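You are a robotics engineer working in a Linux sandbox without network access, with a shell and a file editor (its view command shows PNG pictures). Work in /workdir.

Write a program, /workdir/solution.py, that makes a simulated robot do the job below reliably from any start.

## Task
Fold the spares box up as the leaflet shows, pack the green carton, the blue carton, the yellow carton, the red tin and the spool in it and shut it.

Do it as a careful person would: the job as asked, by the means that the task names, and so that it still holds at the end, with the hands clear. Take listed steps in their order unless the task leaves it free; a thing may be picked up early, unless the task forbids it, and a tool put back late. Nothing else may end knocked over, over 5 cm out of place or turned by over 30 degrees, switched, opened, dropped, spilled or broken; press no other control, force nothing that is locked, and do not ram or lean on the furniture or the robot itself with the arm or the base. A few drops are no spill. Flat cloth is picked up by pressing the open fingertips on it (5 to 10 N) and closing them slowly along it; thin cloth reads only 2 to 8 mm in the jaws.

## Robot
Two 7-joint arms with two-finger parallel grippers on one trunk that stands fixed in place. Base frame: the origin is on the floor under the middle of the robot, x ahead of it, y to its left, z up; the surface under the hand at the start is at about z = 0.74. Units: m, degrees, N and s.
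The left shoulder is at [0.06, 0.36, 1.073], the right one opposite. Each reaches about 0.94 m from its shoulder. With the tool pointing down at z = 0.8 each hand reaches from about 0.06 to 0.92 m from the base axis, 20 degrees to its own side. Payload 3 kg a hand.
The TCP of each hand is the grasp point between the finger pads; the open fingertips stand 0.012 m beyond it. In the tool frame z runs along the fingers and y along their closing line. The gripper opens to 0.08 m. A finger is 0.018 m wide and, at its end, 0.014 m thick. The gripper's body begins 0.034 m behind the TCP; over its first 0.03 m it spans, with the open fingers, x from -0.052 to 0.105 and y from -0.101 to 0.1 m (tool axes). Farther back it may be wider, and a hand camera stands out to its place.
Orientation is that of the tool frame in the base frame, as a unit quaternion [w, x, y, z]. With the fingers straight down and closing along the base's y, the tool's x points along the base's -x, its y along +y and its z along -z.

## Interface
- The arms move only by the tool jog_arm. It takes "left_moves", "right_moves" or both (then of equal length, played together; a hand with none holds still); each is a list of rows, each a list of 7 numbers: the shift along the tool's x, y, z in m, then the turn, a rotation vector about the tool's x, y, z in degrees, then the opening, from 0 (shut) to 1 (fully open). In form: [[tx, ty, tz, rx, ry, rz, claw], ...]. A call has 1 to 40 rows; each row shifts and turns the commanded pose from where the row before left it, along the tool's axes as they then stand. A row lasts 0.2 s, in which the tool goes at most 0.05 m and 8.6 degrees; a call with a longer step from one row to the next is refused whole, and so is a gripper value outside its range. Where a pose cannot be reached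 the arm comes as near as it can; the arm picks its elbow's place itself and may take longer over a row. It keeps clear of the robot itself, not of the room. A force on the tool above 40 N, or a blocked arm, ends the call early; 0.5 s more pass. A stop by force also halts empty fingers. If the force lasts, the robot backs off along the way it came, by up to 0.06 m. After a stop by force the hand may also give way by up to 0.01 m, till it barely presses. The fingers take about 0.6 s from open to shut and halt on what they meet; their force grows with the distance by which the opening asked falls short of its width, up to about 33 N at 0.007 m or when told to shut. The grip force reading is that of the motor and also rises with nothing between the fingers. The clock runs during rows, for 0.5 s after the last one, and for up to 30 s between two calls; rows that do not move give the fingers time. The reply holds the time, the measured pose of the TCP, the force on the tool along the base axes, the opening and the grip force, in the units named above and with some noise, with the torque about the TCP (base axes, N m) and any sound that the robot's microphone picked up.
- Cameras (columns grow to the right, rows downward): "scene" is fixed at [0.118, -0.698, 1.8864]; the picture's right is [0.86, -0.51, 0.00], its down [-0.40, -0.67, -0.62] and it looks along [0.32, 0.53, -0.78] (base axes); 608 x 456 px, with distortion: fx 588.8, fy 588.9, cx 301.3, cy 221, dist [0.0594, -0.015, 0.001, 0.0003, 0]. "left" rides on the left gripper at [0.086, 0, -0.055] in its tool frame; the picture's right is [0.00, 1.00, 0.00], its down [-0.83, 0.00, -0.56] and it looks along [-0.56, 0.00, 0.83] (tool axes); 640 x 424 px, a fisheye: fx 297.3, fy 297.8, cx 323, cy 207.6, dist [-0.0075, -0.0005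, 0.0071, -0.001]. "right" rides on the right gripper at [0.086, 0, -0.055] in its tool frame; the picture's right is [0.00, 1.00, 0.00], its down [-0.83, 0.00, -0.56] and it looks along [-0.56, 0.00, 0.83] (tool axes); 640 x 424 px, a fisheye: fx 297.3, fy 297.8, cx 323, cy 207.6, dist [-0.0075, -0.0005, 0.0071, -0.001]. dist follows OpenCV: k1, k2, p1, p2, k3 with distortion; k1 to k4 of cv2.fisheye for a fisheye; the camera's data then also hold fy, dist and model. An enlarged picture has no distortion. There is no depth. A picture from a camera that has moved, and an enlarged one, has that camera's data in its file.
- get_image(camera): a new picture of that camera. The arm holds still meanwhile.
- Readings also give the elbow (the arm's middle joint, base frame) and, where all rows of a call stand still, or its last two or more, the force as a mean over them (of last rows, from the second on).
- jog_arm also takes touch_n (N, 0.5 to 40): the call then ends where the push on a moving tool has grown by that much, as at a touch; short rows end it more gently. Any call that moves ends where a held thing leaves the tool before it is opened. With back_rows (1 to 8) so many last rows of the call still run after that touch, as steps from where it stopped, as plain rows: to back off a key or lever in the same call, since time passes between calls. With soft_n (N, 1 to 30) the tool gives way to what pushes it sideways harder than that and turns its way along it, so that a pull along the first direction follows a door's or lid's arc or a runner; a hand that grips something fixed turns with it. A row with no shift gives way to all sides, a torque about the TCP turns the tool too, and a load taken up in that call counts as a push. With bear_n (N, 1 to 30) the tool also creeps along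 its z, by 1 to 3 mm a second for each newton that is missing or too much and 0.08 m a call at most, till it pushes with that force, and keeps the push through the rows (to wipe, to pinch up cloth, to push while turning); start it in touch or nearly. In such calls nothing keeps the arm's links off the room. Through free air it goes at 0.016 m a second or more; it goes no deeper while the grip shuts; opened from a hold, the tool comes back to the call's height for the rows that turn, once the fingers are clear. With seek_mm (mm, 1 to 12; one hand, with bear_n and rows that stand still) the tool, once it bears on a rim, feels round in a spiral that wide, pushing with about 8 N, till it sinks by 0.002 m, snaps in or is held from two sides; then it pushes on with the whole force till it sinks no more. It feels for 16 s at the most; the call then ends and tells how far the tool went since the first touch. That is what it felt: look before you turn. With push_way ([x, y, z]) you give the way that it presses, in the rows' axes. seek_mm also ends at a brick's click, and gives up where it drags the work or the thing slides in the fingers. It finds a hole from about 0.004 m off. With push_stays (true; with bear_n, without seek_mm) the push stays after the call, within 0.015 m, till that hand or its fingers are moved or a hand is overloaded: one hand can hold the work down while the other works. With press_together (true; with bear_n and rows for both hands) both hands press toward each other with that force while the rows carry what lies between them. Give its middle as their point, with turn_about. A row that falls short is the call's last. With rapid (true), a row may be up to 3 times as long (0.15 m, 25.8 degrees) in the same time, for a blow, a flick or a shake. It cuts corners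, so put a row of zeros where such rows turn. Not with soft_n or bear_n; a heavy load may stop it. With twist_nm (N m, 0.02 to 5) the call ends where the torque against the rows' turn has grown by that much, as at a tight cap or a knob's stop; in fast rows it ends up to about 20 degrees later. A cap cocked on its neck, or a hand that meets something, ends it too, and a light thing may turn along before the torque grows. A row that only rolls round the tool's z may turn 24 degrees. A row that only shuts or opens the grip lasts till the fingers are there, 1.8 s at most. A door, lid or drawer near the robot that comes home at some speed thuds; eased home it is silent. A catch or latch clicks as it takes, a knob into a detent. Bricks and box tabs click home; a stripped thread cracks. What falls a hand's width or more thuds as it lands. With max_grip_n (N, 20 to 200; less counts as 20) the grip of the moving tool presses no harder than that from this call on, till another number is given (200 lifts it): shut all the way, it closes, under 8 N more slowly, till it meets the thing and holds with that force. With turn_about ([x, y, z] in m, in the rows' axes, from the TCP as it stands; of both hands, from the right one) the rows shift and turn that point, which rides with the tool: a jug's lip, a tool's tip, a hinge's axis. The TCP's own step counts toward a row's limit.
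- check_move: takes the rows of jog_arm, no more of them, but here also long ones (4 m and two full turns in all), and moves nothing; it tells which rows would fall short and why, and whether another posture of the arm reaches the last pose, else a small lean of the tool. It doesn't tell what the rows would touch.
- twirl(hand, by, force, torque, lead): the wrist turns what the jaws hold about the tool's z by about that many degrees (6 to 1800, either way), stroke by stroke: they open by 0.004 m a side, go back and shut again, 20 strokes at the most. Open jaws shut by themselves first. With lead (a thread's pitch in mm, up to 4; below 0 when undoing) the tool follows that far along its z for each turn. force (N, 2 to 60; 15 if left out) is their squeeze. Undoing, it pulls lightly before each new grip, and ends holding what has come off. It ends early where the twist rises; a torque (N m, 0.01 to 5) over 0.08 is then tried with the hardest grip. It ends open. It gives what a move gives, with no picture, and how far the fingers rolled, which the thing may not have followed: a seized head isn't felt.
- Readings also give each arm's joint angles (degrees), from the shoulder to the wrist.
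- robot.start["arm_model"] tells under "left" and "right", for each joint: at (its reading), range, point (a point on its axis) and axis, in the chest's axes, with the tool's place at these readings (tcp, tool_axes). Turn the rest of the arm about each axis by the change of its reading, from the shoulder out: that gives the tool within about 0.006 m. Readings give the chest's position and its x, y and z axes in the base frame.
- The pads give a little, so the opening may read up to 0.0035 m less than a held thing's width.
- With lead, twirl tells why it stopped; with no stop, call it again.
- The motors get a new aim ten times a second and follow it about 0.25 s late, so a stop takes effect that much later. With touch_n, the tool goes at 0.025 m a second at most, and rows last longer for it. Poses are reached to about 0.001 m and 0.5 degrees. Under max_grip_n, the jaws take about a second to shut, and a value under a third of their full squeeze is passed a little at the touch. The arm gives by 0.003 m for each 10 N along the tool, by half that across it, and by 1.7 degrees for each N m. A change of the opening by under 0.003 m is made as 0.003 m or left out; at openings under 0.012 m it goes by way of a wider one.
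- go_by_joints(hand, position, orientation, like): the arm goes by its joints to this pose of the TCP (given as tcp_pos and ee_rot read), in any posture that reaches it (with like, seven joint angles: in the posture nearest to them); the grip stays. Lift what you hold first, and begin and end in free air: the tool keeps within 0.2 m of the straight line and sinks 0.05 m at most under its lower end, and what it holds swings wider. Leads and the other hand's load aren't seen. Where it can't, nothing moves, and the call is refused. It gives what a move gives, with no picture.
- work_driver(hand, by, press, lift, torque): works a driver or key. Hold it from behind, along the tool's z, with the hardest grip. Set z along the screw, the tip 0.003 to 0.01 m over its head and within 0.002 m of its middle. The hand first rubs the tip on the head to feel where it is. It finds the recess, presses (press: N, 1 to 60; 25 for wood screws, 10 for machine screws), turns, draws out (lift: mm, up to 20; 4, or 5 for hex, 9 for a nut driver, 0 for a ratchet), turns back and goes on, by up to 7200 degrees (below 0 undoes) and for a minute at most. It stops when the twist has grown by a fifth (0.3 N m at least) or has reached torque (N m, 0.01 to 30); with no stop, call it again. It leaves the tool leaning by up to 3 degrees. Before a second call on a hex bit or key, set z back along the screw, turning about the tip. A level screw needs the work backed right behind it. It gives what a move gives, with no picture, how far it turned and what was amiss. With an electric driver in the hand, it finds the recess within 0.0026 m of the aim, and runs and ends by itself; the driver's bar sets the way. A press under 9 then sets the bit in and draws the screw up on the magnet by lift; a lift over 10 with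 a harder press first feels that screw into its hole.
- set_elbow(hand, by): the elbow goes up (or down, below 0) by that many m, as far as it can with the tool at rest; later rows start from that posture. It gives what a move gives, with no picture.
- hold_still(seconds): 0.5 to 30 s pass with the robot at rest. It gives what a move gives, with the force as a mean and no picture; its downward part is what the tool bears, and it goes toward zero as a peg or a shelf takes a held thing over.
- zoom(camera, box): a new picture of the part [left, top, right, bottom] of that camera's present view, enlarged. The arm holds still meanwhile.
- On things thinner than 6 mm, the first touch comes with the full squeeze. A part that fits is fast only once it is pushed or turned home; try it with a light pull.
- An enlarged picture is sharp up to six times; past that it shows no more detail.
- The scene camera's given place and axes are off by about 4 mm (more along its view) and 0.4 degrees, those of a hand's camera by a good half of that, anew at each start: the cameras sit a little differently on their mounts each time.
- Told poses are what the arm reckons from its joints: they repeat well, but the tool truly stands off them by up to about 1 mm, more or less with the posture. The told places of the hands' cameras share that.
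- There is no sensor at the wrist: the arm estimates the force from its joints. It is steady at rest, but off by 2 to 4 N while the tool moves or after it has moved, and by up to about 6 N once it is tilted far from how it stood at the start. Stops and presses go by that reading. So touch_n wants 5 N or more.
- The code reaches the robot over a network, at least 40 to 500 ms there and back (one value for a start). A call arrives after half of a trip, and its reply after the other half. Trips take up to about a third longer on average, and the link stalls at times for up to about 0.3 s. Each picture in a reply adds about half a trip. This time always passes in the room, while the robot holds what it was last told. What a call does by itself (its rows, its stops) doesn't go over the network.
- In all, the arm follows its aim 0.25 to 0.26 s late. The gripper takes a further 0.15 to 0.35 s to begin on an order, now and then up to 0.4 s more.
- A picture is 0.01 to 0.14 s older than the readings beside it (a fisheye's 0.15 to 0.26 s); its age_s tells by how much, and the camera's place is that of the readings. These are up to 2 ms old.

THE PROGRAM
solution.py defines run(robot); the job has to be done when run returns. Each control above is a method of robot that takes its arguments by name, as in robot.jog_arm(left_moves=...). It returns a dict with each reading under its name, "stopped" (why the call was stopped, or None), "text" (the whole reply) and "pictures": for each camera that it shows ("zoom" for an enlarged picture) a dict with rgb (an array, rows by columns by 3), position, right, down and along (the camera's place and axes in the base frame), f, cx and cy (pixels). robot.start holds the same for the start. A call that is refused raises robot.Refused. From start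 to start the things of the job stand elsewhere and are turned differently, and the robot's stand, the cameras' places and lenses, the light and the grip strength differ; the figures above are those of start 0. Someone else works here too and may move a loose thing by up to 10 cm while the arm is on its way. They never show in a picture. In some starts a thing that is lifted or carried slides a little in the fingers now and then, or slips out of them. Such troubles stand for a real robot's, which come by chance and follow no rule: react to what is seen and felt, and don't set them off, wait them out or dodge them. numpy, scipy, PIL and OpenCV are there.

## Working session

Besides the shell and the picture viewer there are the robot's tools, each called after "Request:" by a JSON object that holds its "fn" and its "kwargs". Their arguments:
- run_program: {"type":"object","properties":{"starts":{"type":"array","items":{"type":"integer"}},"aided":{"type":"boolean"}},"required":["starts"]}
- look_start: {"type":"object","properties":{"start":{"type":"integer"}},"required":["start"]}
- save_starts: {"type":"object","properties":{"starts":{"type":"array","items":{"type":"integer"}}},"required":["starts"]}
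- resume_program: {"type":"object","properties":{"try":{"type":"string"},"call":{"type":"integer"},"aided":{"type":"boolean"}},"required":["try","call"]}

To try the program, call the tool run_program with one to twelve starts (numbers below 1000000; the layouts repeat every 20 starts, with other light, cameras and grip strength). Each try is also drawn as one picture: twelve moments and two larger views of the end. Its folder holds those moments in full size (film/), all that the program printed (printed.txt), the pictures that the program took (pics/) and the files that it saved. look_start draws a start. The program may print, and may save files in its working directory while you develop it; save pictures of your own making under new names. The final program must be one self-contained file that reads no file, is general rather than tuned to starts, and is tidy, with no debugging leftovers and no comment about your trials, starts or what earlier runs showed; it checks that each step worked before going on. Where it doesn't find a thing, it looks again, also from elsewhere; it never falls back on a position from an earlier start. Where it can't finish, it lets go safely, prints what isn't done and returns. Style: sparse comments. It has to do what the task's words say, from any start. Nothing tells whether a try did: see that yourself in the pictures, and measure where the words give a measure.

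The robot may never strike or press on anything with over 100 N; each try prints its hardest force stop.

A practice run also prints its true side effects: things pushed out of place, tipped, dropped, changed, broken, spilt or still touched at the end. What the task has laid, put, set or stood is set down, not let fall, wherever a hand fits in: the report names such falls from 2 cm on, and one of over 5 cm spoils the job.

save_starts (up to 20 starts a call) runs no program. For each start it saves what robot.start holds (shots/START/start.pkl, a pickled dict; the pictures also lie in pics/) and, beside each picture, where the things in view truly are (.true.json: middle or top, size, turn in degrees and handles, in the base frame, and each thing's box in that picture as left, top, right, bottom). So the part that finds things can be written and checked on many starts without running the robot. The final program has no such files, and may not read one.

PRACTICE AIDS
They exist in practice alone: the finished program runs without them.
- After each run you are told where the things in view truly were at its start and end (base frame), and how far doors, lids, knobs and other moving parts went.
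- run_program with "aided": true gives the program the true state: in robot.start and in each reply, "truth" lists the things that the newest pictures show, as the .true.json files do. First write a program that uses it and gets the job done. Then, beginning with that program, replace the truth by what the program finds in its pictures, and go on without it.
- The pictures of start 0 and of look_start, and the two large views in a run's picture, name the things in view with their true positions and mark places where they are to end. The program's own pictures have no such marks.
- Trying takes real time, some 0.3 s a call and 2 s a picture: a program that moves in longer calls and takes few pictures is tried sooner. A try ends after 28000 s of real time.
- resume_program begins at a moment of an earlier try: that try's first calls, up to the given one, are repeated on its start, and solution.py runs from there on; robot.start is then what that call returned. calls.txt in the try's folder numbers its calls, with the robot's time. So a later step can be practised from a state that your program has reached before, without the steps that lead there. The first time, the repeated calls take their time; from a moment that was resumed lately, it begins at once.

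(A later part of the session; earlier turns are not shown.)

Request:
{"fn": "run_program", "kwargs": {"starts": [42,44,45], "aided": true}}

```text
start 42: the program crashed; ended at 79 s after 35 calls; force stops 0; side effects: spares is still touched; spares right side is still touched; picture: runs/062_start42/film.png
truly, at the start (base frame, m): spares box middle [0.486, 0.154, 0.741], turned 174.0 degrees; green carton middle [0.359, 0.45, 0.757], turned 86.0 degrees; spares box inside top [0.486, 0.152, 0.743], turned 174.0 degrees; blue carton middle [0.439, 0.445, 0.757], turned 86.0 degrees; yellow carton middle [0.514, 0.44, 0.756], turned 86.0 degrees; red tin middle [0.413, -0.313, 0.755], turned 170.0 degrees; spool middle [0.431, -0.214, 0.756], turned 170.0 degrees; spares box left lid wing middle [0.57, -0.035, 0.741], turned to 0.0 degrees (shut 90.0, open 0.0); spares box left back ear middle [0.589, 0.053, 0.741], turned to 0.0 degrees (shut 90.0, open 0.0); spares box lid middle [0.468, -0.022, 0.741], turned to -0.0 degrees (shut 90.0, open 0.0); spares box back wall middle [0.477, 0.064, 0.741], turned to -0.0 degrees (shut 90.0, open 0.0); spares box lid flap middle [0.46, -0.102, 0.741], turned to 0.0 degrees (shut 90.0, open 0.0); grey spares tray middle [0.434, 0.445, 0.747], turned 86.0 degrees; spares box left side middle [0.599, 0.142, 0.741], turned to 0.0 degrees (shut 90.0, open 0.0); spares box right lid wing middle [0.365, -0.014, 0.741], turned to 0.0 degrees (shut 90.0, open 0.0); spares box inner wall middle [0.5, 0.293, 0.741], turned to -0.0 degrees (shut 90.0, open 0.0)
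truly, at the end (base frame, m): spares box middle [0.443, 0.159, 0.741], turned 146.0 degrees; green carton middle [0.359, 0.45, 0.757], turned 86.0 degrees; spares box inside top [0.442, 0.157, 0.743], turned 146.0 degrees; blue carton middle [0.439, 0.445, 0.757], turned 86.0 degrees; yellow carton middle [0.514, 0.44, 0.756], turned 86.0 degrees; red tin middle [0.413, -0.313, 0.755], turned 170.0 degrees; spool middle [0.431, -0.214, 0.756], turned 170.0 degrees; spares box right side middle [0.349, 0.223, 0.742], turned to 0.1 degrees (shut 90.0, open 0.0); spares box left side middle [0.536, 0.095, 0.741], turned to 0.1 degrees (shut 90.0, open 0.0); spares box right back ear middle [0.299, 0.148, 0.742], turned to 0.0 degrees (shut 90.0, open 0.0); spares box right front ear middle [0.402, 0.299, 0.742], turned to -0.0 degrees (shut 90.0, open 0.0); spares box front wall middle [0.494, 0.234, 0.742], turned to 0.1 degrees (shut 90.0, open 0.0); spares box back wall middle [0.391, 0.084, 0.741], turned to 0.1 degrees (shut 90.0, open 0.0); spares box left back ear middle [0.485, 0.021, 0.741], turned to 0.1 degrees (shut 90.0, open 0.0); spares box left front ear middle [0.588, 0.172, 0.742], turned to 0.0 degrees (shut 90.0, open 0.0); spares box wall top middle [0.508, 0.254, 0.742], turned to -0.3 degrees (shut 90.0, open 0.0)
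truly, parts that move: spares box left lid wing turns from 90 (shut) to 0 (open) degrees: 0 at the start, 0 to 0.1 on the way, 0.1 at the end; spares box left back ear turns from 90 (shut) to 0 (open) degrees: 0 at the start, 0 to 0.1 on the way, 0.1 at the end; spares box lid turns from 90 (shut) to 0 (open) degrees: -0 at the start, -0 to -0 on the way, 0 at the end; spares box back wall turns from 90 (shut) to 0 (open) degrees: -0 at the start, -0 to 0.1 on the way, 0.1 at the end; spares box lid flap turns from 90 (shut) to 0 (open) degrees: 0 at the start, 0 to 0.1 on the way, 0.1 at the end; spares box left side turns from 90 (shut) to 0 (open) degrees: 0 at the start, 0 to 0.1 on the way, 0.1 at the end; spares box right lid wing turns from 90 (shut) to 0 (open) degrees: 0 at the start, 0 to 0.2 on the way, 0.2 at the end; spares box inner wall turns from 90 (shut) to 0 (open) degrees: -0 at the start, -0 to 0.4 on the way, 0.4 at the end
9 slide [486.0, 152.0, 174.0] [440.0, 156.0, 149.0] [440.0, 158.0, 146.0]
Traceback (most recent call last):
  File "solution.py", line 1187, in run
    main(job)
    ~~~~^^^^^
  File "solution.py", line 1196, in main
    job.fold_up(); job.shut()
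    ~~~~~~~~~~~^^
  File "solution.py", line 1089, in fold_up
    self.step(f'raise the {name}', (0,), lambda: folds[name] > 68, lambda: self.raise_side(name))
    ~~~~~~~~~^^^^^^^^^^^^^^^^^^^^^^^^^^^^^^^^^^^^^^^^^^^^^^^^^^^^^^^^^^^^^^^^^^^^^^^^^^^^^^^^^^^^
  File "solution.py", line 1173, in step
    Job.step(self, what, stance, done, act2, min(tries, TRIES))
    ~~~~~~~~^^^^^^^^^^^^^^^^^^^^^^^^^^^^^^^^^^^^^^^^^^^^^^^^^^^
  File "solution.py", line 1073, in step
    act()
    ~~~^^
  File "solution.py", line 1171, in act2
    c = self.robot.calls; act()
                          ~~~^^
  File "solution.py", line 1089, in <lambda>
    self.step(f'raise the {name}', (0,), lambda: folds[name] > 68, lambda: self.raise_side(name))
                                                                           ~~~~~~~~~~~~~~~^^^^^^
  File "solution.py", line 851, in raise_side
    finger.turn_up(SIDE_X, 41.8, self.folds[name], 157, dwell=4)
    ~~~~~~~~~~~~~~^^^^^^^^^^^^^^^^^^^^^^^^^^^^^^^^^^^^^^^^^^^^^^
  File "solution.py", line 752, in turn_up
    depth = self.preload(edge, 14)
  File "solution.py", line 741, in preload
    self.go([(edge + 1, SKIM), (edge - depth, SKIM)][depth > 4:], step=1, wait=2)
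            ~~~~~~~~~~~~~~~~~~~~~~~~~~~~~~~~~~~~~~~~^^^^^^^^^^^^
TypeError: slice indices must be integers or None or have an __index__ method

start 44: the program crashed; ended at 48 s after 26 calls; force stops 0; side effects: spares is still touched; spares left side is still touched; picture: runs/062_start44/film.png
truly, at the start (base frame, m): spares box middle [0.5, 0.116, 0.741], turned 24.0 degrees; green carton middle [0.682, 0.457, 0.757], turned -101.0 degrees; spares box inside top [0.499, 0.118, 0.743], turned 24.0 degrees; blue carton middle [0.604, 0.472, 0.757], turned -101.0 degrees; yellow carton middle [0.53, 0.486, 0.756], turned -101.0 degrees; red tin middle [0.571, -0.208, 0.755], turned -57.0 degrees; spool middle [0.487, -0.263, 0.756], turned -57.0 degrees; spares box inner wall middle [0.557, -0.012, 0.741], turned to -0.0 degrees (shut 90.0, open 0.0); spares box wall top middle [0.547, 0.011, 0.741], turned to -0.0 degrees (shut 90.0, open 0.0); spares box left front ear middle [0.434, -0.014, 0.741], turned to -0.0 degrees (shut 90.0, open 0.0); spares box front wall middle [0.537, 0.033, 0.741], turned to -0.0 degrees (shut 90.0, open 0.0); black spares tray middle [0.529, -0.235, 0.747], turned -57.0 degrees; spares box right lid wing middle [0.521, 0.322, 0.741], turned to 0.0 degrees (shut 90.0, open 0.0); spares box lid flap middle [0.395, 0.352, 0.741], turned to 0.0 degrees (shut 90.0, open 0.0); grey spares tray middle [0.609, 0.471, 0.747], turned -101.0 degrees; spares box right front ear middle [0.641, 0.077, 0.741], turned to -0.0 degrees (shut 90.0, open 0.0)
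truly, at the end (base frame, m): spares box middle [0.504, 0.117, 0.741], turned 24.0 degrees; green carton middle [0.682, 0.457, 0.757], turned -101.0 degrees; spares box inside top [0.504, 0.118, 0.743], turned 24.0 degrees; blue carton middle [0.604, 0.472, 0.757], turned -101.0 degrees; yellow carton middle [0.53, 0.486, 0.756], turned -101.0 degrees; red tin middle [0.571, -0.208, 0.755], turned -57.0 degrees; spool middle [0.487, -0.263, 0.756], turned -57.0 degrees; spares box left side middle [0.401, 0.071, 0.741], turned to -0.0 degrees (shut 90.0, open 0.0); spares box right side middle [0.608, 0.163, 0.741], turned to 0.1 degrees (shut 90.0, open 0.0); spares box left back ear middle [0.365, 0.154, 0.741], turned to 0.1 degrees (shut 90.0, open 0.0); spares box left front ear middle [0.438, -0.014, 0.742], turned to 0.0 degrees (shut 90.0, open 0.0); spares box back wall middle [0.468, 0.2, 0.741], turned to 0.1 degrees (shut 90.0, open 0.0); spares box front wall middle [0.541, 0.034, 0.741], turned to 0.0 degrees (shut 90.0, open 0.0); spares box right back ear middle [0.571, 0.245, 0.742], turned to 0.1 degrees (shut 90.0, open 0.0); spares box right front ear middle [0.645, 0.078, 0.742], turned to 0.0 degrees (shut 90.0, open 0.0); spares box wall top middle [0.551, 0.011, 0.742], turned to -0.0 degrees (shut 90.0, open 0.0)
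truly, parts that move: spares box inner wall turns from 90 (shut) to 0 (open) degrees: -0 at the start, -0 to -0 on the way, -0 at the end; spares box wall top turns from 90 (shut) to 0 (open) degrees: -0 at the start, -0 to -0 on the way, -0 at the end; spares box left front ear turns from 90 (shut) to 0 (open) degrees: -0 at the start, -0 to -0 on the way, 0 at the end; spares box front wall turns from 90 (shut) to 0 (open) degrees: -0 at the start, -0 to -0 on the way, 0 at the end; spares box right lid wing turns from 90 (shut) to 0 (open) degrees: 0 at the start, 0 to 0 on the way, 0 at the end; spares box lid flap turns from 90 (shut) to 0 (open) degrees: 0 at the start, 0 to 0 on the way, 0 at the end; spares box right front ear turns from 90 (shut) to 0 (open) degrees: -0 at the start, -0 to -0 on the way, 0 at the end; spares box right back ear turns from 90 (shut) to 0 (open) degrees: 0 at the start, 0 to 0.1 on the way, 0.1 at the end
Traceback (most recent call last):
  File "solution.py", line 1187, in run
    main(job)
    ~~~~^^^^^
  File "solution.py", line 1196, in main
    job.fold_up(); job.shut()
    ~~~~~~~~~~~^^
  File "solution.py", line 1089, in fold_up
    self.step(f'raise the {name}', (0,), lambda: folds[name] > 68, lambda: self.raise_side(name))
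    ~~~~~~~~~^^^^^^^^^^^^^^^^^^^^^^^^^^^^^^^^^^^^^^^^^^^^^^^^^^^^^^^^^^^^^^^^^^^^^^^^^^^^^^^^^^^^
  File "solution.py", line 1173, in step
    Job.step(self, what, stance, done, act2, min(tries, TRIES))
    ~~~~~~~~^^^^^^^^^^^^^^^^^^^^^^^^^^^^^^^^^^^^^^^^^^^^^^^^^^^
  File "solution.py", line 1073, in step
    act()
    ~~~^^
  File "solution.py", line 1171, in act2
    c = self.robot.calls; act()
                          ~~~^^
  File "solution.py", line 1089, in <lambda>
    self.step(f'raise the {name}', (0,), lambda: folds[name] > 68, lambda: self.raise_side(name))
                                                                           ~~~~~~~~~~~~~~~^^^^^^
  File "solution.py", line 851, in raise_side
    finger.turn_up(SIDE_X, 41.8, self.folds[name], 157, dwell=4)
    ~~~~~~~~~~~~~~^^^^^^^^^^^^^^^^^^^^^^^^^^^^^^^^^^^^^^^^^^^^^^
  File "solution.py", line 752, in turn_up
    depth = self.preload(edge, 14)
  File "solution.py", line 741, in preload
    self.go([(edge + 1, SKIM), (edge - depth, SKIM)][depth > 4:], step=1, wait=2)
            ~~~~~~~~~~~~~~~~~~~~~~~~~~~~~~~~~~~~~~~~^^^^^^^^^^^^
TypeError: slice indices must be integers or None or have an __index__ method

start 45: the program crashed; ended at 127 s after 67 calls; force stops 0; side effects: spares is still touched; spares left side is still touched; picture: runs/062_start45/film.png
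truly, at the start (base frame, m): spares box middle [0.562, 0.105, 0.741], turned -176.0 degrees; green carton middle [0.45, 0.51, 0.757], turned 46.0 degrees; spares box inside top [0.562, 0.104, 0.743], turned -176.0 degrees; blue carton middle [0.508, 0.455, 0.757], turned 46.0 degrees; yellow carton middle [0.563, 0.403, 0.756], turned 46.0 degrees; red tin middle [0.621, -0.268, 0.755], turned -67.0 degrees; spool middle [0.529, -0.307, 0.756], turned -67.0 degrees; grey spares tray middle [0.505, 0.458, 0.747], turned 46.0 degrees; spares box right back ear middle [0.457, 0.007, 0.741], turned to 0.0 degrees (shut 90.0, open 0.0); spares box right lid wing middle [0.473, -0.081, 0.741], turned to 0.0 degrees (shut 90.0, open 0.0); spares box right side middle [0.449, 0.097, 0.741], turned to 0.0 degrees (shut 90.0, open 0.0); spares box inner wall middle [0.551, 0.245, 0.741], turned to -0.0 degrees (shut 90.0, open 0.0); spares box lid middle [0.576, -0.07, 0.741], turned to -0.0 degrees (shut 90.0, open 0.0); spares box back wall middle [0.569, 0.015, 0.741], turned to -0.0 degrees (shut 90.0, open 0.0); spares box wall top middle [0.553, 0.221, 0.741], turned to -0.0 degrees (shut 90.0, open 0.0); spares box lid flap middle [0.582, -0.151, 0.741], turned to 0.0 degrees (shut 90.0, open 0.0)
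truly, at the end (base frame, m): spares box middle [0.519, 0.079, 0.741], turned 155.0 degrees; green carton middle [0.45, 0.51, 0.757], turned 46.0 degrees; spares box inside top [0.518, 0.077, 0.743], turned 155.0 degrees; blue carton middle [0.508, 0.455, 0.757], turned 46.0 degrees; yellow carton middle [0.563, 0.403, 0.756], turned 46.0 degrees; red tin middle [0.621, -0.268, 0.755], turned -67.0 degrees; spool middle [0.529, -0.307, 0.756], turned -67.0 degrees; spares box left side middle [0.622, 0.031, 0.742], turned to 1.4 degrees (shut 90.0, open 0.0); spares box right side middle [0.434, 0.119, 0.763], turned to 83.2 degrees (shut 90.0, open 0.0); spares box left back ear middle [0.583, -0.051, 0.742], turned to 0.2 degrees (shut 90.0, open 0.0); spares box left front ear middle [0.661, 0.115, 0.742], turned to 0.0 degrees (shut 90.0, open 0.0); spares box front wall middle [0.558, 0.161, 0.742], turned to 0.0 degrees (shut 90.0, open 0.0); spares box back wall middle [0.481, -0.003, 0.741], turned to 0.1 degrees (shut 90.0, open 0.0); spares box right back ear middle [0.392, 0.04, 0.762], turned to -11.5 degrees (shut 90.0, open 0.0); spares box right front ear middle [0.468, 0.205, 0.762], turned to -11.5 degrees (shut 90.0, open 0.0); spares box wall top middle [0.568, 0.184, 0.742], turned to -0.2 degrees (shut 90.0, open 0.0)
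truly, parts that move: spares box right back ear turns from 90 (shut) to 0 (open) degrees: 0 at the start, -27.9 to 0.1 on the way, -11.5 at the end; spares box right lid wing turns from 90 (shut) to 0 (open) degrees: 0 at the start, 0 to 0.2 on the way, 0.2 at the end; spares box right side turns from 90 (shut) to 0 (open) degrees: 0 at the start, 0 to 146.6 on the way, 83.2 at the end; spares box inner wall turns from 90 (shut) to 0 (open) degrees: -0 at the start, -0 to 0.3 on the way, 0.2 at the end; spares box lid turns from 90 (shut) to 0 (open) degrees: -0 at the start, -0 to -0 on the way, -0 at the end; spares box back wall turns from 90 (shut) to 0 (open) degrees: -0 at the start, -0 to 0.1 on the way, 0.1 at the end; spares box wall top turns from 90 (shut) to 0 (open) degrees: -0 at the start, -0.2 to -0 on the way, -0.2 at the end; spares box lid flap turns from 90 (shut) to 0 (open) degrees: 0 at the start, 0 to 0.2 on the way, 0.2 at the end
9 slide [560.0, 106.0, 185.0] [516.0, 82.0, 158.0] [518.0, 79.0, 155.0]
22 raise the near side -> ns=83 nfe=-12 nbe=-12
Traceback (most recent call last):
  File "solution.py", line 1187, in run
    main(job)
    ~~~~^^^^^
  File "solution.py", line 1196, in main
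    job.fold_up(); job.shut()
    ~~~~~~~~~~~^^
  File "solution.py", line 1089, in fold_up
    self.step(f'raise the {name}', (0,), lambda: folds[name] > 68, lambda: self.raise_side(name))
    ~~~~~~~~~^^^^^^^^^^^^^^^^^^^^^^^^^^^^^^^^^^^^^^^^^^^^^^^^^^^^^^^^^^^^^^^^^^^^^^^^^^^^^^^^^^^^
  File "solution.py", line 1173, in step
    Job.step(self, what, stance, done, act2, min(tries, TRIES))
    ~~~~~~~~^^^^^^^^^^^^^^^^^^^^^^^^^^^^^^^^^^^^^^^^^^^^^^^^^^^
  File "solution.py", line 1073, in step
    act()
    ~~~^^
  File "solution.py", line 1171, in act2
    c = self.robot.calls; act()
                          ~~~^^
  File "solution.py", line 1089, in <lambda>
    self.step(f'raise the {name}', (0,), lambda: folds[name] > 68, lambda: self.raise_side(name))
                                                                           ~~~~~~~~~~~~~~~^^^^^^
  File "solution.py", line 851, in raise_side
    finger.turn_up(SIDE_X, 41.8, self.folds[name], 157, dwell=4)
    ~~~~~~~~~~~~~~^^^^^^^^^^^^^^^^^^^^^^^^^^^^^^^^^^^^^^^^^^^^^^
  File "solution.py", line 752, in turn_up
    depth = self.preload(edge, 14)
  File "solution.py", line 741, in preload
    self.go([(edge + 1, SKIM), (edge - depth, SKIM)][depth > 4:], step=1, wait=2)
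            ~~~~~~~~~~~~~~~~~~~~~~~~~~~~~~~~~~~~~~~~^^^^^^^^^^^^
TypeError: slice indices must be integers or None or have an __index__ method
```

```bash
cd /workdir && ls && cat build.sh && wc -l src/*
```

```text
build.sh
kin.py
lib0.py
lib1.py
lib2.py
old
pics
runs
shots
solution.py
src
start0
tmp
#!/bin/bash
# ./build.sh dev 'RESUME' 'main body'   |   ./build.sh
cd /workdir
if [ "$1" = dev ]; then
  cat src/[a-m]_*.py src/z_dev.py > solution.py
  printf '\nRESUME = %s\nTRIES = %s\ndef main(job):\n    %s\n' "${2:-None}" "${TRIES:-2}" "${3:-job.fold_up(); job.shut()}" >> solution.py
else cat src/[a-n]_*.py > solution.py; fi
python3 -c "import solution"
  195 src/a_base.py
  105 src/b_model.py
   37 src/c_view.py
  178 src/d_fit.py
   40 src/e_room.py
   67 src/f_things.py
   80 src/g_plan.py
  309 src/h_folder.py
   95 src/i_job.py
   20 src/t_survey.py
   20 src/t_zone.py
   85 src/z_dev.py
 1231 total
```

```bash
cd /workdir && cat src/a_base.py src/b_model.py src/c_view.py
```

```text
"""Folds a mailer box from its flat blank, packs five things in it and shuts it.

Lengths are in mm with z measured from the table, angles are in degrees. A hand's
pose is (x, y, z, heading, lean, gap): the fingers point down, the camera stands out
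toward the heading, and the wrist leans the same way.
"""
from contextlib import suppress

import cv2
import numpy as np
from scipy import ndimage, optimize
from scipy.spatial.transform import Rotation

BASE = np.array([0., 0., -740.])
SHOULDER = {'left': np.array([60., 360., 333.]), 'right': np.array([60., -360., 333.])}
HANDS = tuple(SHOULDER)
OPEN = 80.


class Trouble(Exception):
    """A step did not go as meant; the hands withdraw and look again."""


def vec(*values):
    return np.array(values, float)


def sin(angle):
    return np.sin(np.radians(angle))


def cos(angle):
    return np.cos(np.radians(angle))


def unit(angle):
    return np.stack([cos(angle), sin(angle)], -1)


def bearing(v):
    return np.degrees(np.arctan2(v[..., 1], v[..., 0]))


def wrap(angle, period=360):
    return (angle + period / 2) % period - period / 2


def spin(axis, angle):
    return cv2.Rodrigues(np.radians(angle) * np.asarray(axis, float))[0]


def attitude(heading, lean):
    c, s, cl, sl = cos(heading), sin(heading), cos(lean), sin(lean)
    return np.array([[c * cl, s, -c * sl], [s * cl, -c, -s * sl], [-sl, 0, -cl]])


def hand_pose(point, heading, lean=0, gap=OPEN, corner=0):
    """The pose that puts the fingertips' end, taken `corner` toward the camera, at point."""
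    return vec(*(point - attitude(heading, lean) @ vec(corner, 0, 12)), heading, lean, gap)


def wrist_heading(hand, pose):
    """The pose's heading, counted within the turn that the wrist can make."""
    low = bearing(pose[..., :2] - SHOULDER[hand][:2]) + (-45 if hand == 'left' else 45)
    return low + (pose[..., 3] - low) % 360


class Arms:
    """Moves the hands by poses and keeps track of what they were last told."""

    def __init__(self, robot):
        self.robot = robot
        self.reply = robot.start
        self.aim, self.pose, self.pressing, self.clicks = {}, {}, None, 0
        for hand in HANDS:
            self.pose[hand] = vec(0, 0, 0, 0, 0, min(OPEN, self.gap(hand)))
            self.sync(hand)

    def position(self, hand):
        return np.array(self.reply[hand + '_tcp_pos']) * 1000 + BASE

    def rotation(self, hand):
        w, x, y, z = self.reply[hand + '_ee_rot']
        return Rotation.from_quat([x, y, z, w]).as_matrix()

    def gap(self, hand):
        return self.reply[hand + '_finger_gap'] * 1000

    def force(self, hand):
        return np.array(self.reply.get(hand + '_mean force', self.reply[hand + '_contact_force']))

    def sync(self, hand):
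        p, R = self.aim[hand] = self.position(hand), self.rotation(hand)
        heading = bearing(R[:, 0])
        lean = np.degrees(np.arcsin(-R[:2, 2] @ unit(heading)))
        self.pose[hand] = vec(*p, heading, lean, self.pose[hand][5])

    def row(self, hand, pose):
        p, R = self.aim[hand]
        q, Q = self.aim[hand] = pose[:3], attitude(*pose[3:5])
        self.pose[hand] = pose
        turn = np.degrees(Rotation.from_matrix(R.T @ Q).as_rotvec())
        return [*map(float, R.T @ (q - p) / 1000), *map(float, turn), float(pose[5] / OPEN)]

    def jog(self, rows, **options):
        """Plays the rows; tells whether an awaited touch ended them."""
        for i in range(0, len(next(iter(rows.values()))), 40):
            self.reply = self.robot.jog_arm(**{h + '_moves': r[i:i + 40] for h, r in rows.items()}, **options)
            self.clicks += sum(line.count('click') for line in self.reply['text'].splitlines() if line.startswith('heard'))
            stopped, short = self.reply['stopped'], 'out of reach' in self.reply['text']
            if stopped or short:
                for hand in HANDS:
                    self.sync(hand)
                if stopped and 'touch_n' in options:
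                    return True
                raise Trouble(stopped or 'a pose was out of reach')
        return False

    def follow(self, paths, step=40, turn=7, wait=0, unwind=False, **options):
        """Leads the hands in step through paths of equal length."""
        rows = {hand: [] for hand in paths}
        for goals in zip(*paths.values()):
            legs = {}
            for hand, goal in zip(paths, goals):
                start = vec(*self.pose[hand][:5], goal[5])
                leg = goal - start
                leg[3] = wrist_heading(hand, goal) - wrist_heading(hand, start) if unwind else wrap(leg[3])
                legs[hand] = start, leg
            need = max(max(np.linalg.norm(d[:3]) / step, np.hypot(*d[3:5]) / turn) for _, d in legs.values())
            count = max(1, int(np.ceil(need - 1e-6)))
            for hand, (start, leg) in legs.items():
                rows[hand] += [self.row(hand, start + leg * (i + 1) / count) for i in range(count)]
        for hand in rows:
            rows[hand] += [[0.] * 6 + [float(self.pose[hand][5] / OPEN)]] * wait
        return self.jog(rows, **options)

    def go(self, hand, *poses, **options):
        return self.follow({hand: poses}, **options)

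    def fly(self, goals, height=0, wait=0):
        """Up, across with the wrists turning the way they can, and down."""
        paths = {}
        for hand, goal in goals.items():
            up, over = self.pose[hand].copy(), goal.copy()
            up[2] = over[2] = max(height, up[2], over[2])
            paths[hand] = [up, over, goal]
        self.follow(paths, wait=wait, unwind=True)

    def shifted(self, hand, dz=0, gap=None):
        pose = self.pose[hand] + vec(0, 0, dz, 0, 0, 0)
        if gap is not None:
            pose[5] = gap
        return pose

    def grip(self, hand, gap, wait=2, **options):
        self.go(hand, self.shifted(hand, gap=gap), wait=wait, **options)

    def press(self, hand, force):
        """Bears straight down; the push stays until the hand is moved."""
        self.pressing = hand, force
        way = self.aim[hand][1].T @ vec(0, 0, -1)
        self.jog({hand: [[0.] * 6 + [float(self.pose[hand][5] / OPEN)]] * 5},
                 bear_n=force, push_stays=True, push_way=list(map(float, way)))
        self.sync(hand)

    def release(self, hand, up=30):
        """Takes a push off slowly, and learns where the free hand is aimed."""
        for _ in range(3):
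            try:
                self.go(hand, self.shifted(hand, up), step=4, wait=2)
                return self.sync(hand)
            except Trouble:
                up = min(up, 12)
        raise Trouble('a hand could not be lifted')


class Frame:
    """The box's axes: x toward the side nearer the robot, y toward the lid."""

    def __init__(self, place, mirror):
        self.place, self.mirror = np.array(place, float), mirror
        self.origin = vec(*place[:2], 0)
        self.axes = spin((0, 0, 1), place[2]) * vec(mirror, 1, 1)

    def world(self, points):
        return self.origin + np.asarray(points, float) @ self.axes.T

    def local(self, points):
        return (points - self.origin) @ self.axes

    def heading(self, heading):
        return self.place[2] + (heading if self.mirror > 0 else 180 - heading)

    def pose(self, point, heading, lean=0, gap=OPEN, corner=0):
        return hand_pose(self.world(point), self.heading(heading), lean, gap, corner)


CARD = 3.
SIDE_X, WALL_Y, WING_X, LID_Y, FLAP_Y, EAR_Y = 91.5, 69., 86.5, 112., 240., 65.7


def blank_panels():
    """name: (parent, a point of the hinge, the way out from the hinge, outline when flat)"""
    def both(*half):
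        return list(half) + [(-x, y) for x, y in half[::-1]]

    panels = {
        'floor': (None, None, None, both((SIDE_X, -WALL_Y), (SIDE_X, WALL_Y))),
        'front': ('floor', (0, -WALL_Y), (0, -1), both((92, -112), (92, -WALL_Y))),
        'top': ('front', (0, -112), (0, -1), both((88, -119), (88, -112))),
        'inner': ('top', (0, -119), (0, -1),
                  both((33, -159.3), (35, -162.2), (65, -162.2), (67, -159.3), (85.2, -159.3), (88, -119))),
        'back': ('floor', (0, WALL_Y), (0, 1), both((91, WALL_Y), (91, LID_Y))),
        'lid': ('back', (0, LID_Y), (0, 1), both((WING_X, LID_Y), (WING_X, FLAP_Y))),
        'flap': ('lid', (0, FLAP_Y), (0, 1), both((81.5, FLAP_Y), (70, 274)))}
    for name, s in (('near', 1), ('far', -1)):
        for part, parent, hinge, way, outline in (
                ('side', 'floor', (SIDE_X, 0), (1, 0), [(SIDE_X, -EAR_Y), (133.3, -EAR_Y), (133.3, EAR_Y), (SIDE_X, EAR_Y)]),
                ('front ear', name + ' side', (0, -EAR_Y), (0, -1),
                 [(93.5, -121.3), (121.5, -121.3), (131.5, -102), (131.5, -EAR_Y), (93.5, -EAR_Y)]),
                ('back ear', name + ' side', (0, EAR_Y), (0, 1),
                 [(93.5, EAR_Y), (131.5, EAR_Y), (131.5, 96), (121.5, 116.5), (93.5, 116.5)]),
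                ('wing', 'lid', (WING_X, 0), (1, 0),
                 [(WING_X, 119), (102, 126), (114, 140), (120.8, 157), (120.8, 219.5), (WING_X, 232.5)])):
            flip = vec(s, 1)
            panels[f'{name} {part}'] = (parent, hinge * flip, way * flip, (outline * flip)[::s])
    return {name: (p, h, w, np.array(o, float)) for name, (p, h, w, o) in panels.items()}


PANELS = blank_panels()
SLOTS = [((s * 32, -62.75), (s * 68, -62.75)) for s in (1, -1)]


def panel_frames(folds):
    """For each panel the turn and shift that take it from the flat blank into the box's axes."""
    frames = {}
    for name, (parent, hinge, way, _) in PANELS.items():
        if parent is None:
            frames[name] = np.eye(3), np.zeros(3)
            continue
        R, t = frames[parent]
        turn, pivot = spin((way[1], -way[0], 0), folds.get(name, 0)), vec(*hinge, CARD / 2)
        frames[name] = R @ turn, t + R @ (pivot - turn @ pivot)
    return frames


def lifted(points, z):
    points = np.asarray(points, float)
    return np.concatenate([points, np.broadcast_to(z, points.shape[:-1])[..., None]], -1)


def panel_chart():
    """The flat blank at 1 mm a cell, each cell holding its panel's number."""
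    chart = np.full((600, 300), -1, np.int16)
    for i, (*_, outline) in enumerate(PANELS.values()):
        cv2.fillPoly(chart, [np.round((outline + (150, 300)) * 8).astype(np.int32)], i, shift=3)
    return chart


def panel_at(points):
    x, y = (np.clip(np.round(points[..., i] + half), 0, 2 * half - 1).astype(int) for i, half in enumerate((150, 300)))
    return CHART[y, x]


def box_marks():
    """Short stretches of the creases, cut edges and slots: panel, kind, middle and outward direction."""
    marks = []

    def add(panel, kind, a, b):
        length = np.linalg.norm(b - a)
        count = int(round(length / 7))
        for s in (np.arange(count) + 0.5) / max(count, 1):
            marks.append((panel, kind, a + s * (b - a), vec(b[1] - a[1], a[0] - b[0]) / length))

    for i, (_, hinge, way, outline) in enumerate(PANELS.values()):
        for a, b in zip(outline, np.roll(outline, -1, 0)):
            hinged = hinge is not None and max(abs(np.dot(p - hinge, way)) for p in (a, b)) < 0.1
            add(i, CREASE if hinged else CUT, a, b)
    for a, b in SLOTS:
        add(0, SLOT, vec(*a), vec(*b))
    panel, kind, middle, out = map(np.array, zip(*marks))
    parents = np.array([NAMES.index(p) if p else -1 for p, *_ in PANELS.values()] + [-1])
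    keep = (kind != CUT) | (parents[panel_at(middle + 1.2 * out)] != panel)
    return panel[keep], kind[keep], lifted(middle[keep], CARD / 2), lifted(out[keep], 0)


NAMES = list(PANELS)
CREASE, CUT, SLOT = range(3)
CHART = panel_chart()
MARKS = box_marks()


def hidden(points, eye, frames):
    """Which of the points a panel hides from the eye (all in the box's axes)."""
    blocked = np.zeros(len(points), bool)
    for i, (R, t) in enumerate(frames.values()):
        p, e = (points - t) @ R, (eye - t) @ R
        share = (CARD / 2 - p[:, 2]) / (e[2] - p[:, 2] + 1e-9)
        blocked |= (share > 0.008) & (share < 1) & (panel_at(p + share[:, None] * (e - p)) == i)
    return blocked


class View:
    """One picture of a hand's camera; `mount` is that camera's own turn and shift."""

    def __init__(self, hand, picture, mount):
        self.hand, self.picture, self.mount = hand, picture, mount
        self.eye = np.array(picture['position']) * 1000 + BASE
        self.axes = np.array([picture[k] for k in ('right', 'down', 'along')])
        red, green, blue = np.moveaxis(np.log(picture['rgb'].astype(np.float32) + 6), -1, 0)
        self.tones = np.dstack([(red + green + blue) / 3, red - blue, green - (red + blue) / 2])
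        height, width = red.shape
        v, u = np.mgrid[:height, :width]
        u, v = (u - picture['cx']) / picture['f'], (v - picture['cy']) / picture['f']
        fingers = (v > 0.22) & (abs(u) > 0.31) & (abs(u) < 0.42 + 1.5 * (v - 0.22))
        self.clear = ((np.hypot(u, v) < 1.04) & (v < 0.62 - 0.2 * u * u) & ~fingers).astype(np.float32)

    def project(self, points, mount=None):
        mount = self.mount if mount is None else mount
        q = (points - self.eye) @ self.axes.T
        q = q + np.cross(np.radians(mount[:3]), q) + mount[3:]
        p, radius = self.picture, np.hypot(q[..., 0], q[..., 1]) + 1e-9
        angle = np.arctan2(radius, q[..., 2])
        scale = angle * np.polyval([*p['dist'][3::-1], 1], angle ** 2) / radius
        return q[..., :2] * scale[..., None] * (p['f'], p['fy']) + (p['cx'], p['cy'])

    def sees(self, pixels):
        return fetch(self.clear, pixels, cv2.BORDER_CONSTANT) > 0.99


def fetch(image, pixels, border=cv2.BORDER_REPLICATE):
    """The image's values at fractional pixels."""
    flat = np.asarray(pixels, np.float32).reshape(-1, 2)
    padded = np.zeros((len(flat) // 1024 * 1024 + 1024, 2), np.float32)
    padded[:len(flat)] = flat
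    values = cv2.remap(image, padded.reshape(-1, 1024, 2), None, cv2.INTER_LINEAR, borderMode=border)
    return values.reshape(-1, *image.shape[2:])[:len(flat)].reshape(np.shape(pixels)[:-1] + image.shape[2:])
```

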